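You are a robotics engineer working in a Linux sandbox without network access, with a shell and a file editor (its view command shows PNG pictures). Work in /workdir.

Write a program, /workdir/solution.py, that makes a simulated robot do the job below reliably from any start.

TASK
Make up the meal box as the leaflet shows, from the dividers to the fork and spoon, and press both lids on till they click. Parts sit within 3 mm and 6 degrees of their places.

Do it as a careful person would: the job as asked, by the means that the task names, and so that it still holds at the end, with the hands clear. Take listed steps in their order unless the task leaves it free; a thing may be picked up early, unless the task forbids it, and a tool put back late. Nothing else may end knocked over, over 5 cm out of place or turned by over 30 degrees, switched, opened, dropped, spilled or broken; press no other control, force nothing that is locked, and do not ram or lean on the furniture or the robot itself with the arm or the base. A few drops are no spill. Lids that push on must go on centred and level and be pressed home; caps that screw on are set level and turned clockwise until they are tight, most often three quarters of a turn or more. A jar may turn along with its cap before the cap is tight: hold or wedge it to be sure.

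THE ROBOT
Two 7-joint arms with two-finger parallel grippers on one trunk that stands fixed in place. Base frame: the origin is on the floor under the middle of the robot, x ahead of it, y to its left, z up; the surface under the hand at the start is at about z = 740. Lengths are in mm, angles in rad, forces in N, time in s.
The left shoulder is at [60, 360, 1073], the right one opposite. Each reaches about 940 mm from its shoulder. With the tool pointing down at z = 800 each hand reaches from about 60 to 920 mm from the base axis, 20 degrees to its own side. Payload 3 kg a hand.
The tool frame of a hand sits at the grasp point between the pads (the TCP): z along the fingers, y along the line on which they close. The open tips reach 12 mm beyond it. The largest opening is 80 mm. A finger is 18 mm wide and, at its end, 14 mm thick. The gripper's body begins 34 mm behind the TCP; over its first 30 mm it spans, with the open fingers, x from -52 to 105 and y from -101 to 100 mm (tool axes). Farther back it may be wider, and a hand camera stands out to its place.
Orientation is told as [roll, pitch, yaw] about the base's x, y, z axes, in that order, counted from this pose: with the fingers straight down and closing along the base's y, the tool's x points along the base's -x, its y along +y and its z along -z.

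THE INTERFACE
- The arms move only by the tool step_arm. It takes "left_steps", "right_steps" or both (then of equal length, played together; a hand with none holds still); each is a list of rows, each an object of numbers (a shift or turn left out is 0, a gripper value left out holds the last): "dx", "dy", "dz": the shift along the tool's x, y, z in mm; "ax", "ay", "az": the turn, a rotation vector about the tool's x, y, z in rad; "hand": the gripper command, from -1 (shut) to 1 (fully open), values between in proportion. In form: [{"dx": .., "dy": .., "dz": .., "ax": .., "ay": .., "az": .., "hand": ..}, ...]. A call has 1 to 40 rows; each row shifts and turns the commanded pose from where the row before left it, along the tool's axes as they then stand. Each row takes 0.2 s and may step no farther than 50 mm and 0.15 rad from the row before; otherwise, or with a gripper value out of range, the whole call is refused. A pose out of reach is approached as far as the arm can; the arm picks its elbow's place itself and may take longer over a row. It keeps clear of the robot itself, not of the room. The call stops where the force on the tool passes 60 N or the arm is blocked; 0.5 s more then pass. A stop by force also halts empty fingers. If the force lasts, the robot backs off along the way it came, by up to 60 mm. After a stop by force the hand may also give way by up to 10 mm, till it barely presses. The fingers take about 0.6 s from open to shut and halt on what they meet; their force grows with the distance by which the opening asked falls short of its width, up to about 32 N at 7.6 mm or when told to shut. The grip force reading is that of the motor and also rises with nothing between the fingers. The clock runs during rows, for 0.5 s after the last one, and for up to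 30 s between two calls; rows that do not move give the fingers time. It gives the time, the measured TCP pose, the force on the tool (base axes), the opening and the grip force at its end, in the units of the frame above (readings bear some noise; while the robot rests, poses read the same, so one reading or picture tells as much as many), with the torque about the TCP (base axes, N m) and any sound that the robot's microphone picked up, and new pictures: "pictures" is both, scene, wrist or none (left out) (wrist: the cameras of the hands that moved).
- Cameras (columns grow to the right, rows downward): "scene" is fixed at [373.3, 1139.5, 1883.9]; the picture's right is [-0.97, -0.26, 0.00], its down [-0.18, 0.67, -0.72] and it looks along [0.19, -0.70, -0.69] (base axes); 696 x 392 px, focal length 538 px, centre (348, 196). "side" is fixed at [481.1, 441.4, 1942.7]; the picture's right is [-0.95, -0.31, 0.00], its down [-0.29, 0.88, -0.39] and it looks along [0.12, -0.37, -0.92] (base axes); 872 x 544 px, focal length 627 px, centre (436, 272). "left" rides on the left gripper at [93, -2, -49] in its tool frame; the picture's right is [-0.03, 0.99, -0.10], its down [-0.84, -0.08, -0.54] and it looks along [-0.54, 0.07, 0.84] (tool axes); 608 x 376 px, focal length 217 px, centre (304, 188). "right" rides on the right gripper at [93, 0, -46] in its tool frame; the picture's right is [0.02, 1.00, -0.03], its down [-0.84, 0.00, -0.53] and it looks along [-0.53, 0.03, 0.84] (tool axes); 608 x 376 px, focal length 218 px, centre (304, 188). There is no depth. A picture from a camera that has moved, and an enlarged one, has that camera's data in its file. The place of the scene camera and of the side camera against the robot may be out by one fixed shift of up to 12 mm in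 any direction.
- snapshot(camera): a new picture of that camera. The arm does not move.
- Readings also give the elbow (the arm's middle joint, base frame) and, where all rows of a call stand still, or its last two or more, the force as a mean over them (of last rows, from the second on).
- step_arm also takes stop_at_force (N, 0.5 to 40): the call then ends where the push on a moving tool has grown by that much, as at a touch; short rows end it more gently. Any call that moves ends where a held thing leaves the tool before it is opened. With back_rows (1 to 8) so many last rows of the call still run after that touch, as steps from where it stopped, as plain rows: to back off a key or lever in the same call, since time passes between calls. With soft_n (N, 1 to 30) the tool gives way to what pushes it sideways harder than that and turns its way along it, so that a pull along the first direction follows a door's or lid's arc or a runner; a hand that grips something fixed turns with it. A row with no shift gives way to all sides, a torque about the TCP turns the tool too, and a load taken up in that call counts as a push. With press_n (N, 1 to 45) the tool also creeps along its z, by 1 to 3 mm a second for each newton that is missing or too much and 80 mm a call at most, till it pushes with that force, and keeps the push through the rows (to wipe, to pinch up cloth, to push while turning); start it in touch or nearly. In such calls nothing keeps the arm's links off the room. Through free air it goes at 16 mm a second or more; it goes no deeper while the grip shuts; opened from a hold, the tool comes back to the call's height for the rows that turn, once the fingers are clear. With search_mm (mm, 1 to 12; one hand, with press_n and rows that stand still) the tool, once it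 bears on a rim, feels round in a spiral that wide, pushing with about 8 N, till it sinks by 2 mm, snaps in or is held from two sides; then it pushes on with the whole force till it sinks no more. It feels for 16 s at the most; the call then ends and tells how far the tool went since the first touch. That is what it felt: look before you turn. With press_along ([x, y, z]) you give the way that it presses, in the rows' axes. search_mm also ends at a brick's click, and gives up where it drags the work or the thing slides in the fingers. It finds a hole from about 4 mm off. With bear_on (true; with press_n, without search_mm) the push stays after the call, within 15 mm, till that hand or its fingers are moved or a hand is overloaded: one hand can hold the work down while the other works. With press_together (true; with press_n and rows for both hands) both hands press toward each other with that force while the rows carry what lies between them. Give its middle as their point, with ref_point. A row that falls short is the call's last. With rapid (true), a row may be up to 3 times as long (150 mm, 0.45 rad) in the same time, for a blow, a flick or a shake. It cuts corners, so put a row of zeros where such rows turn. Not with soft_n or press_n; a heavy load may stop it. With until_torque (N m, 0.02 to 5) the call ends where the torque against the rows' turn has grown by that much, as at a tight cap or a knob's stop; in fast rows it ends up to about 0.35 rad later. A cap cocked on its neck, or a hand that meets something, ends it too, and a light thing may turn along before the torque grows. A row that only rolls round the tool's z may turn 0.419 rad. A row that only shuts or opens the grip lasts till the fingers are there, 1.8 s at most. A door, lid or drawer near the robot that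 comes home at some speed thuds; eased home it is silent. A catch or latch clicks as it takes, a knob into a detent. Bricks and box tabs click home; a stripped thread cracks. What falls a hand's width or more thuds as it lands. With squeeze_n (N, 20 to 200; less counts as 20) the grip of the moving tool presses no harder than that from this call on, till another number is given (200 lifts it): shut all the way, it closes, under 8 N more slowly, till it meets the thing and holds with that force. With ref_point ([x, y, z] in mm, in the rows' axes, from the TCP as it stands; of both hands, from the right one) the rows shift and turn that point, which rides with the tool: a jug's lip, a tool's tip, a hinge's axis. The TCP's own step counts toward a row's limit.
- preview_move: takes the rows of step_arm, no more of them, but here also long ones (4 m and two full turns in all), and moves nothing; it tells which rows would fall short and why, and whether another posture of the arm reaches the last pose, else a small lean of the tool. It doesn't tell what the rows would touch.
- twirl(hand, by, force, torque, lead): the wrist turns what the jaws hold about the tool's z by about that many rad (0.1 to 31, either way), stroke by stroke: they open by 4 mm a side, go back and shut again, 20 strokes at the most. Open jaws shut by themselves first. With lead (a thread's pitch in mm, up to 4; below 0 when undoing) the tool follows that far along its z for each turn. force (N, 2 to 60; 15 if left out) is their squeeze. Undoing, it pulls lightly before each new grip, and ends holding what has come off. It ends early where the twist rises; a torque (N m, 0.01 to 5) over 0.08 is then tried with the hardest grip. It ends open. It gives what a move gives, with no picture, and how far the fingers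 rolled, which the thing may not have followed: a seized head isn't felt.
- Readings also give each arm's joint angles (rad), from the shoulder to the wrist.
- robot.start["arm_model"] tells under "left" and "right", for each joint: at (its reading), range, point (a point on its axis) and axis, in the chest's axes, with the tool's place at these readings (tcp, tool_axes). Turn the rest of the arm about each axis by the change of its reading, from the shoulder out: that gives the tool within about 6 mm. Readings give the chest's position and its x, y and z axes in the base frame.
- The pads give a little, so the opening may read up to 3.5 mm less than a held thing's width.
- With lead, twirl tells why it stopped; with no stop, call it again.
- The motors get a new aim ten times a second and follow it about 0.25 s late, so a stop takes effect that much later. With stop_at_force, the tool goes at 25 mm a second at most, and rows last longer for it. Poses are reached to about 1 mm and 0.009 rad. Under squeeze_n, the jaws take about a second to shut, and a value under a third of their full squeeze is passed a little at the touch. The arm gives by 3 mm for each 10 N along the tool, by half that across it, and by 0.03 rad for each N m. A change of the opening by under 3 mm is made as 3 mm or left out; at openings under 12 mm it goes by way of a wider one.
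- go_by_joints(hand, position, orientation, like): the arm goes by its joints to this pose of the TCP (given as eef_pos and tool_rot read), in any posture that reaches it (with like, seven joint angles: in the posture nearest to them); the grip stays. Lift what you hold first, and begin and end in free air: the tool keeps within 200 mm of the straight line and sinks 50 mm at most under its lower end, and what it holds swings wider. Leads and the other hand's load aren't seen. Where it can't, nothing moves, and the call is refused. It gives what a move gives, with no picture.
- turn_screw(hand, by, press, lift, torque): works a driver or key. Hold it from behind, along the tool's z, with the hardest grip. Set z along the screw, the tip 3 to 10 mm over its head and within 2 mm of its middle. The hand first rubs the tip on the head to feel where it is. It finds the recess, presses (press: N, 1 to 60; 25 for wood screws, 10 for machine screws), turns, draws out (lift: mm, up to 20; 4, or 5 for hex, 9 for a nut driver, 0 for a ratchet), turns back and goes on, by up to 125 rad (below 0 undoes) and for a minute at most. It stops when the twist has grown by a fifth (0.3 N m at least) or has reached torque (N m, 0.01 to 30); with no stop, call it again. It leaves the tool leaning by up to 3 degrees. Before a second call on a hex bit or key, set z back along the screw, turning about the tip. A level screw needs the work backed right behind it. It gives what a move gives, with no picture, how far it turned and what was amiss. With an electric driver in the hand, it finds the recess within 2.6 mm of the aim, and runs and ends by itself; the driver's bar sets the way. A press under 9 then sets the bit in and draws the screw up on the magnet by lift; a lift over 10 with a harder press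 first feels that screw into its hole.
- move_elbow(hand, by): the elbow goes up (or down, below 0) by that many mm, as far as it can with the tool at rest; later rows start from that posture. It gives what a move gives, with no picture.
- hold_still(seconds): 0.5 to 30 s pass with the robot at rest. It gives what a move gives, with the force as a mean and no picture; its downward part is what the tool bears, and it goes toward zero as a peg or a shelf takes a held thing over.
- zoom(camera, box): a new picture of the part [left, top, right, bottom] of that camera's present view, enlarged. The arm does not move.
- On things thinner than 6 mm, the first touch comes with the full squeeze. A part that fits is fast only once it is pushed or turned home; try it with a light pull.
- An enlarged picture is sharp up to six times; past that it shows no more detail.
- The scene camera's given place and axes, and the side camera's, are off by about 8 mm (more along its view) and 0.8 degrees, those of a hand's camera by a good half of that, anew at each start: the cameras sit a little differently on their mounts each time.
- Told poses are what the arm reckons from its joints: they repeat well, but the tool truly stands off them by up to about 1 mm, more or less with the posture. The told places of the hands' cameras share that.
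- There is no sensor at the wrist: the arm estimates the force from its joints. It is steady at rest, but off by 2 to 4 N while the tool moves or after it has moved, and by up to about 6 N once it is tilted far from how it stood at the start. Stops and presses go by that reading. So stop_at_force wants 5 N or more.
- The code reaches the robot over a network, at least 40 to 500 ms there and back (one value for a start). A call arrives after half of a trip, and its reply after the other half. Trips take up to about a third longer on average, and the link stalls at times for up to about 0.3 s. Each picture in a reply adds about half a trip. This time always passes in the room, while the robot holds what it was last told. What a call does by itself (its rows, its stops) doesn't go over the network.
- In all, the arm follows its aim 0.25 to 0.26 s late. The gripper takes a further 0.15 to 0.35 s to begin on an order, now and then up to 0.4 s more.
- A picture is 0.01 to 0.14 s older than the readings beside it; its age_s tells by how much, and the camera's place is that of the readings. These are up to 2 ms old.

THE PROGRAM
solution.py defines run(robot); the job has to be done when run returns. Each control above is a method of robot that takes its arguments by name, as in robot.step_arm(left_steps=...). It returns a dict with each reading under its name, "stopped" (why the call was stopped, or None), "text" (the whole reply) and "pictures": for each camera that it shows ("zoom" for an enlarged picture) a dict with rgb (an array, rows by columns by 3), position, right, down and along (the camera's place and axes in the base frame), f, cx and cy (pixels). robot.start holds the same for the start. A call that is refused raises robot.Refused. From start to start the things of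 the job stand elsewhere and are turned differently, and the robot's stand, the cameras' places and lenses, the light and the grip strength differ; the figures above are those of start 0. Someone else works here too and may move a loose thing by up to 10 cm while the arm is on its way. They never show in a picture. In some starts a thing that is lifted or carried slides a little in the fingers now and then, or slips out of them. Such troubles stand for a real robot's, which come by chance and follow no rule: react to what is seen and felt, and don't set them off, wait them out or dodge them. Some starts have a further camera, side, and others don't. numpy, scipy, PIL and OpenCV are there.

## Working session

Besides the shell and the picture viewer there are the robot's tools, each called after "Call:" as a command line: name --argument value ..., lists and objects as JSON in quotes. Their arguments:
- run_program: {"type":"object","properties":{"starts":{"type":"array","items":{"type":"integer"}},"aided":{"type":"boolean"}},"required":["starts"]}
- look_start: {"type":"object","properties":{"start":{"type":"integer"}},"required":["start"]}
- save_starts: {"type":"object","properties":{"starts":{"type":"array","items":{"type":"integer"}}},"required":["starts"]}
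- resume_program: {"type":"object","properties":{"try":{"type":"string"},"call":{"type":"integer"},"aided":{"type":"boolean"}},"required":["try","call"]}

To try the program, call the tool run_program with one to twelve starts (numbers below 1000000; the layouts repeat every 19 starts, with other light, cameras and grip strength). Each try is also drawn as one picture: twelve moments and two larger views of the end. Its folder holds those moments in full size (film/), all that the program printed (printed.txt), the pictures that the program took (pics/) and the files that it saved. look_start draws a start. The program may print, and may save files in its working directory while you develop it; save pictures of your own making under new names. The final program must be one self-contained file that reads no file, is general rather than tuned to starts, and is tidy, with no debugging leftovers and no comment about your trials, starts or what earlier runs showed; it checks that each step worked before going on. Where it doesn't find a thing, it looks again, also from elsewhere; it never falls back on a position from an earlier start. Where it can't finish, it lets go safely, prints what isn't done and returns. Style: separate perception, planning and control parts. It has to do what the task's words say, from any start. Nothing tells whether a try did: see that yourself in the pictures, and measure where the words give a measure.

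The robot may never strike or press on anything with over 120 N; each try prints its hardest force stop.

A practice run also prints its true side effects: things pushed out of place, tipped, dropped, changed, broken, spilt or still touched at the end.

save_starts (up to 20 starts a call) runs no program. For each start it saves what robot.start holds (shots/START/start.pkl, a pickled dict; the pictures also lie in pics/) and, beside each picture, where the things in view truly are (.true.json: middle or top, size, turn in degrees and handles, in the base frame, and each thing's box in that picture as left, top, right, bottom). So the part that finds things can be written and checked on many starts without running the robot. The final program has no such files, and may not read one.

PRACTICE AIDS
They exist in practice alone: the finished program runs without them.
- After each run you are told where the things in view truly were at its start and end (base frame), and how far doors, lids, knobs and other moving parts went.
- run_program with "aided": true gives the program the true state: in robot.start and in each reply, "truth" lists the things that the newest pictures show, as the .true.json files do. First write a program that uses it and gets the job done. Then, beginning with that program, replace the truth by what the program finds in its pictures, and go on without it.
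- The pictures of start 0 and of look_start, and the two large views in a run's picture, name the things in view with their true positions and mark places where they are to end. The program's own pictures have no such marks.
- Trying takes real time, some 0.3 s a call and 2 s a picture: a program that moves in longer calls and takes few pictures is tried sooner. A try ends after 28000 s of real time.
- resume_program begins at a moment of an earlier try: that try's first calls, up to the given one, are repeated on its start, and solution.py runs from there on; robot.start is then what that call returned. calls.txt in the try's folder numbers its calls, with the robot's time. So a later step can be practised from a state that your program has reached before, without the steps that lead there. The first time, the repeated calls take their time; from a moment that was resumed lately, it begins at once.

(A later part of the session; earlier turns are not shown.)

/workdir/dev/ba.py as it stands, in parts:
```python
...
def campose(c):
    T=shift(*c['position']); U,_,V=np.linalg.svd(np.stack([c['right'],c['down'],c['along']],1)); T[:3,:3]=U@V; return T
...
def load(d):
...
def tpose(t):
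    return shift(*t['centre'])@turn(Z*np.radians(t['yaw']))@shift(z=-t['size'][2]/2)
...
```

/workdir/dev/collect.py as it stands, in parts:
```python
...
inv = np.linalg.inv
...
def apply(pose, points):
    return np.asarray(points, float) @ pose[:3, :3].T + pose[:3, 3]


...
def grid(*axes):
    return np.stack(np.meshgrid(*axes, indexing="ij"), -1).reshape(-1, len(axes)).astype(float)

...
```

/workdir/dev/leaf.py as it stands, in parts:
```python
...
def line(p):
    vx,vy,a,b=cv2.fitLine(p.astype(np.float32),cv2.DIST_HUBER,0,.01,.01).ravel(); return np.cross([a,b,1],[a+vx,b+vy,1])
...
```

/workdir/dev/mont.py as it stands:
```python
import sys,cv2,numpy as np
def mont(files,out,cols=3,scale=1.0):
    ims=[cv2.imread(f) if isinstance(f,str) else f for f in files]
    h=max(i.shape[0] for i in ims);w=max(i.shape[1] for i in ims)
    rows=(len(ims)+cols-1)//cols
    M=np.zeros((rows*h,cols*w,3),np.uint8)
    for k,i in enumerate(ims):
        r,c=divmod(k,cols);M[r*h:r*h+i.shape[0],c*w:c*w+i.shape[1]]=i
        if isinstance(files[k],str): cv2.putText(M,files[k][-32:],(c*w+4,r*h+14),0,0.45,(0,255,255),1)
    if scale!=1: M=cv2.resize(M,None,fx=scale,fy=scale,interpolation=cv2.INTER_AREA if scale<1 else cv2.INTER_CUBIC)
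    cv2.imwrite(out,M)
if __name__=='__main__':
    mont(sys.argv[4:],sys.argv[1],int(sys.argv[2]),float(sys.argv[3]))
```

View /workdir/view/a.png

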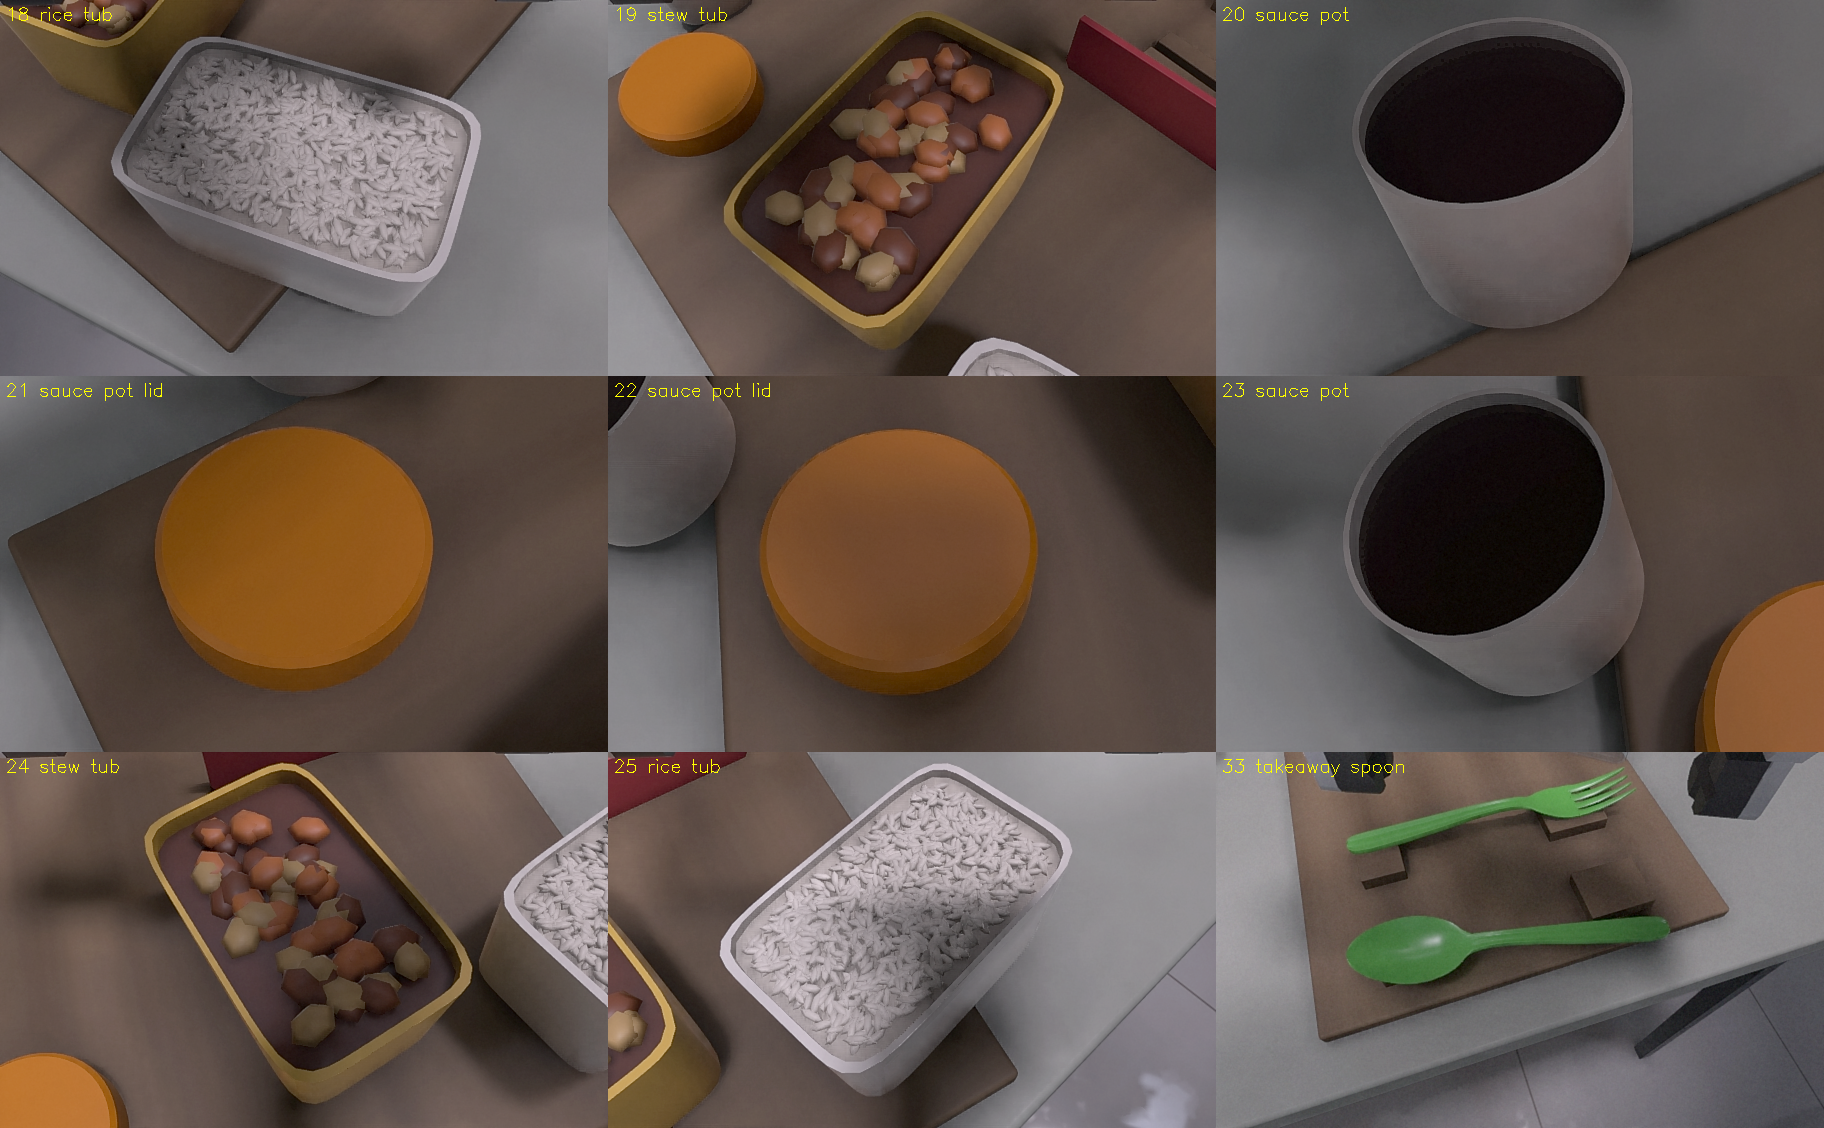

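```bash
cd /workdir/dev; cat > leaf2.py <<'E'
from ba import *
ims=[]
for i in (0,2,4,7,17,8):
    s=pickle.load(open(f'../shots/{i}/start.pkl','rb'))
    th={t['name']:t for f in glob.glob(f'../shots/{i}/pics/*.true.json') for t in json.load(open(f))['things']}
    t=[v for k,v in th.items() if 'leaf' in k or 'card' in k]
    if not t:
        vs,m,th2=load(glob.glob(f'../runs/00[56]_start{i}')[0]); t=[v for k,v in th2.items() if v['size'][2]>150]
    t=t[0]; print(i,t['name'],t['centre'],t['size'],t['yaw'],th['meal box']['size'][0]/196)
    T=tpose(t); w,d,h=t['size']
    c=s['pictures']['side']; C=campose(c)
    a=np.arange(-250,250,1.);b=np.arange(300,-30,-1.)
    G=grid(b,a); P=np.c_[G[:,1],-d/2+G[:,0]*d/2/h,G[:,0]]
    Q=apply(inv(C)@T,P); uv=(np.c_[c['cx']+c['f']*Q[:,0]/Q[:,2],c['cy']+c['f']*Q[:,1]/Q[:,2]]).astype(np.float32).reshape(len(b),len(a),2)
    im=cv2.remap(c['rgb'],uv[...,0],uv[...,1],cv2.INTER_CUBIC)[...,::-1].copy()
    for k in range(0,500,50): cv2.line(im,(k,0),(k,330),(255,255,0),1); cv2.line(im,(0,k),(500,k),(255,255,0),1)
    ims.append(im)
mont(ims,'../view/a.png',3)
E
python3 leaf2.py
```

```text
0 meal box leaflet [1166.0, -93.0, 872.0] [420.0, 193.0, 265.0] -99.0 1.0
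2 meal box leaflet [1101.0, 155.0, 880.0] [420.0, 193.0, 265.0] -69.0 1.0357142857142858
4 meal box leaflet [1092.0, 228.0, 873.0] [420.0, 193.0, 265.0] -103.0 0.923469387755102
7 meal box leaflet [1158.0, 61.0, 874.0] [420.0, 193.0, 265.0] -82.0 0.9387755102040817
17 meal box leaflet [1121.0, 80.0, 875.0] [420.0, 193.0, 265.0] -94.0 0.9387755102040817
8 meal box leaflet [1102.0, -66.0, 868.0] [420.0, 193.0, 265.0] -95.0 1.0765306122448979
```

View /workdir/view/a.png

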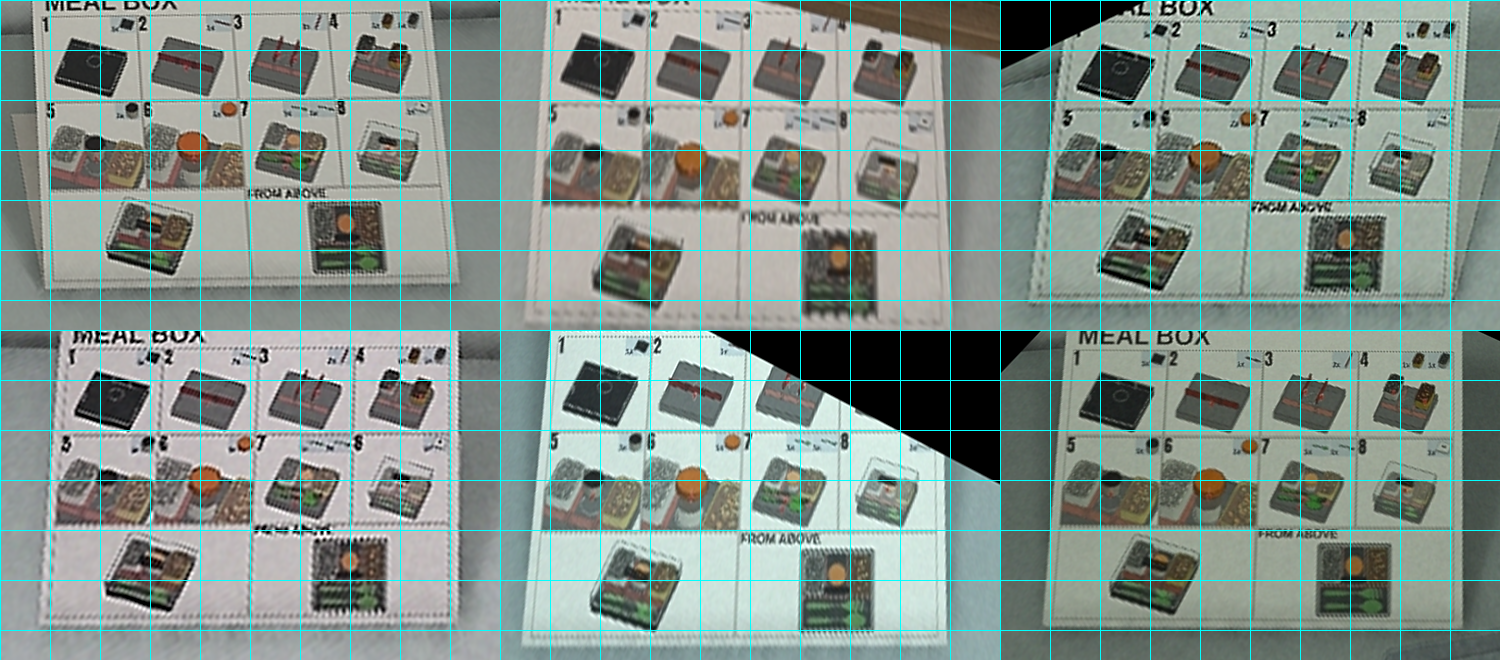

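```bash
cd /workdir/dev; sed -i 's/for i in (0,2,4,7,17,8):/for i,dd in ((0,153),(7,153),(8,153),(0,190),(7,190),(8,190)):/; s#G\[:,0\]\*d/2/h#G[:,0]*dd/h#' leaf2.py; python3 leaf2.py >/dev/null
```

```text
(no output)
```

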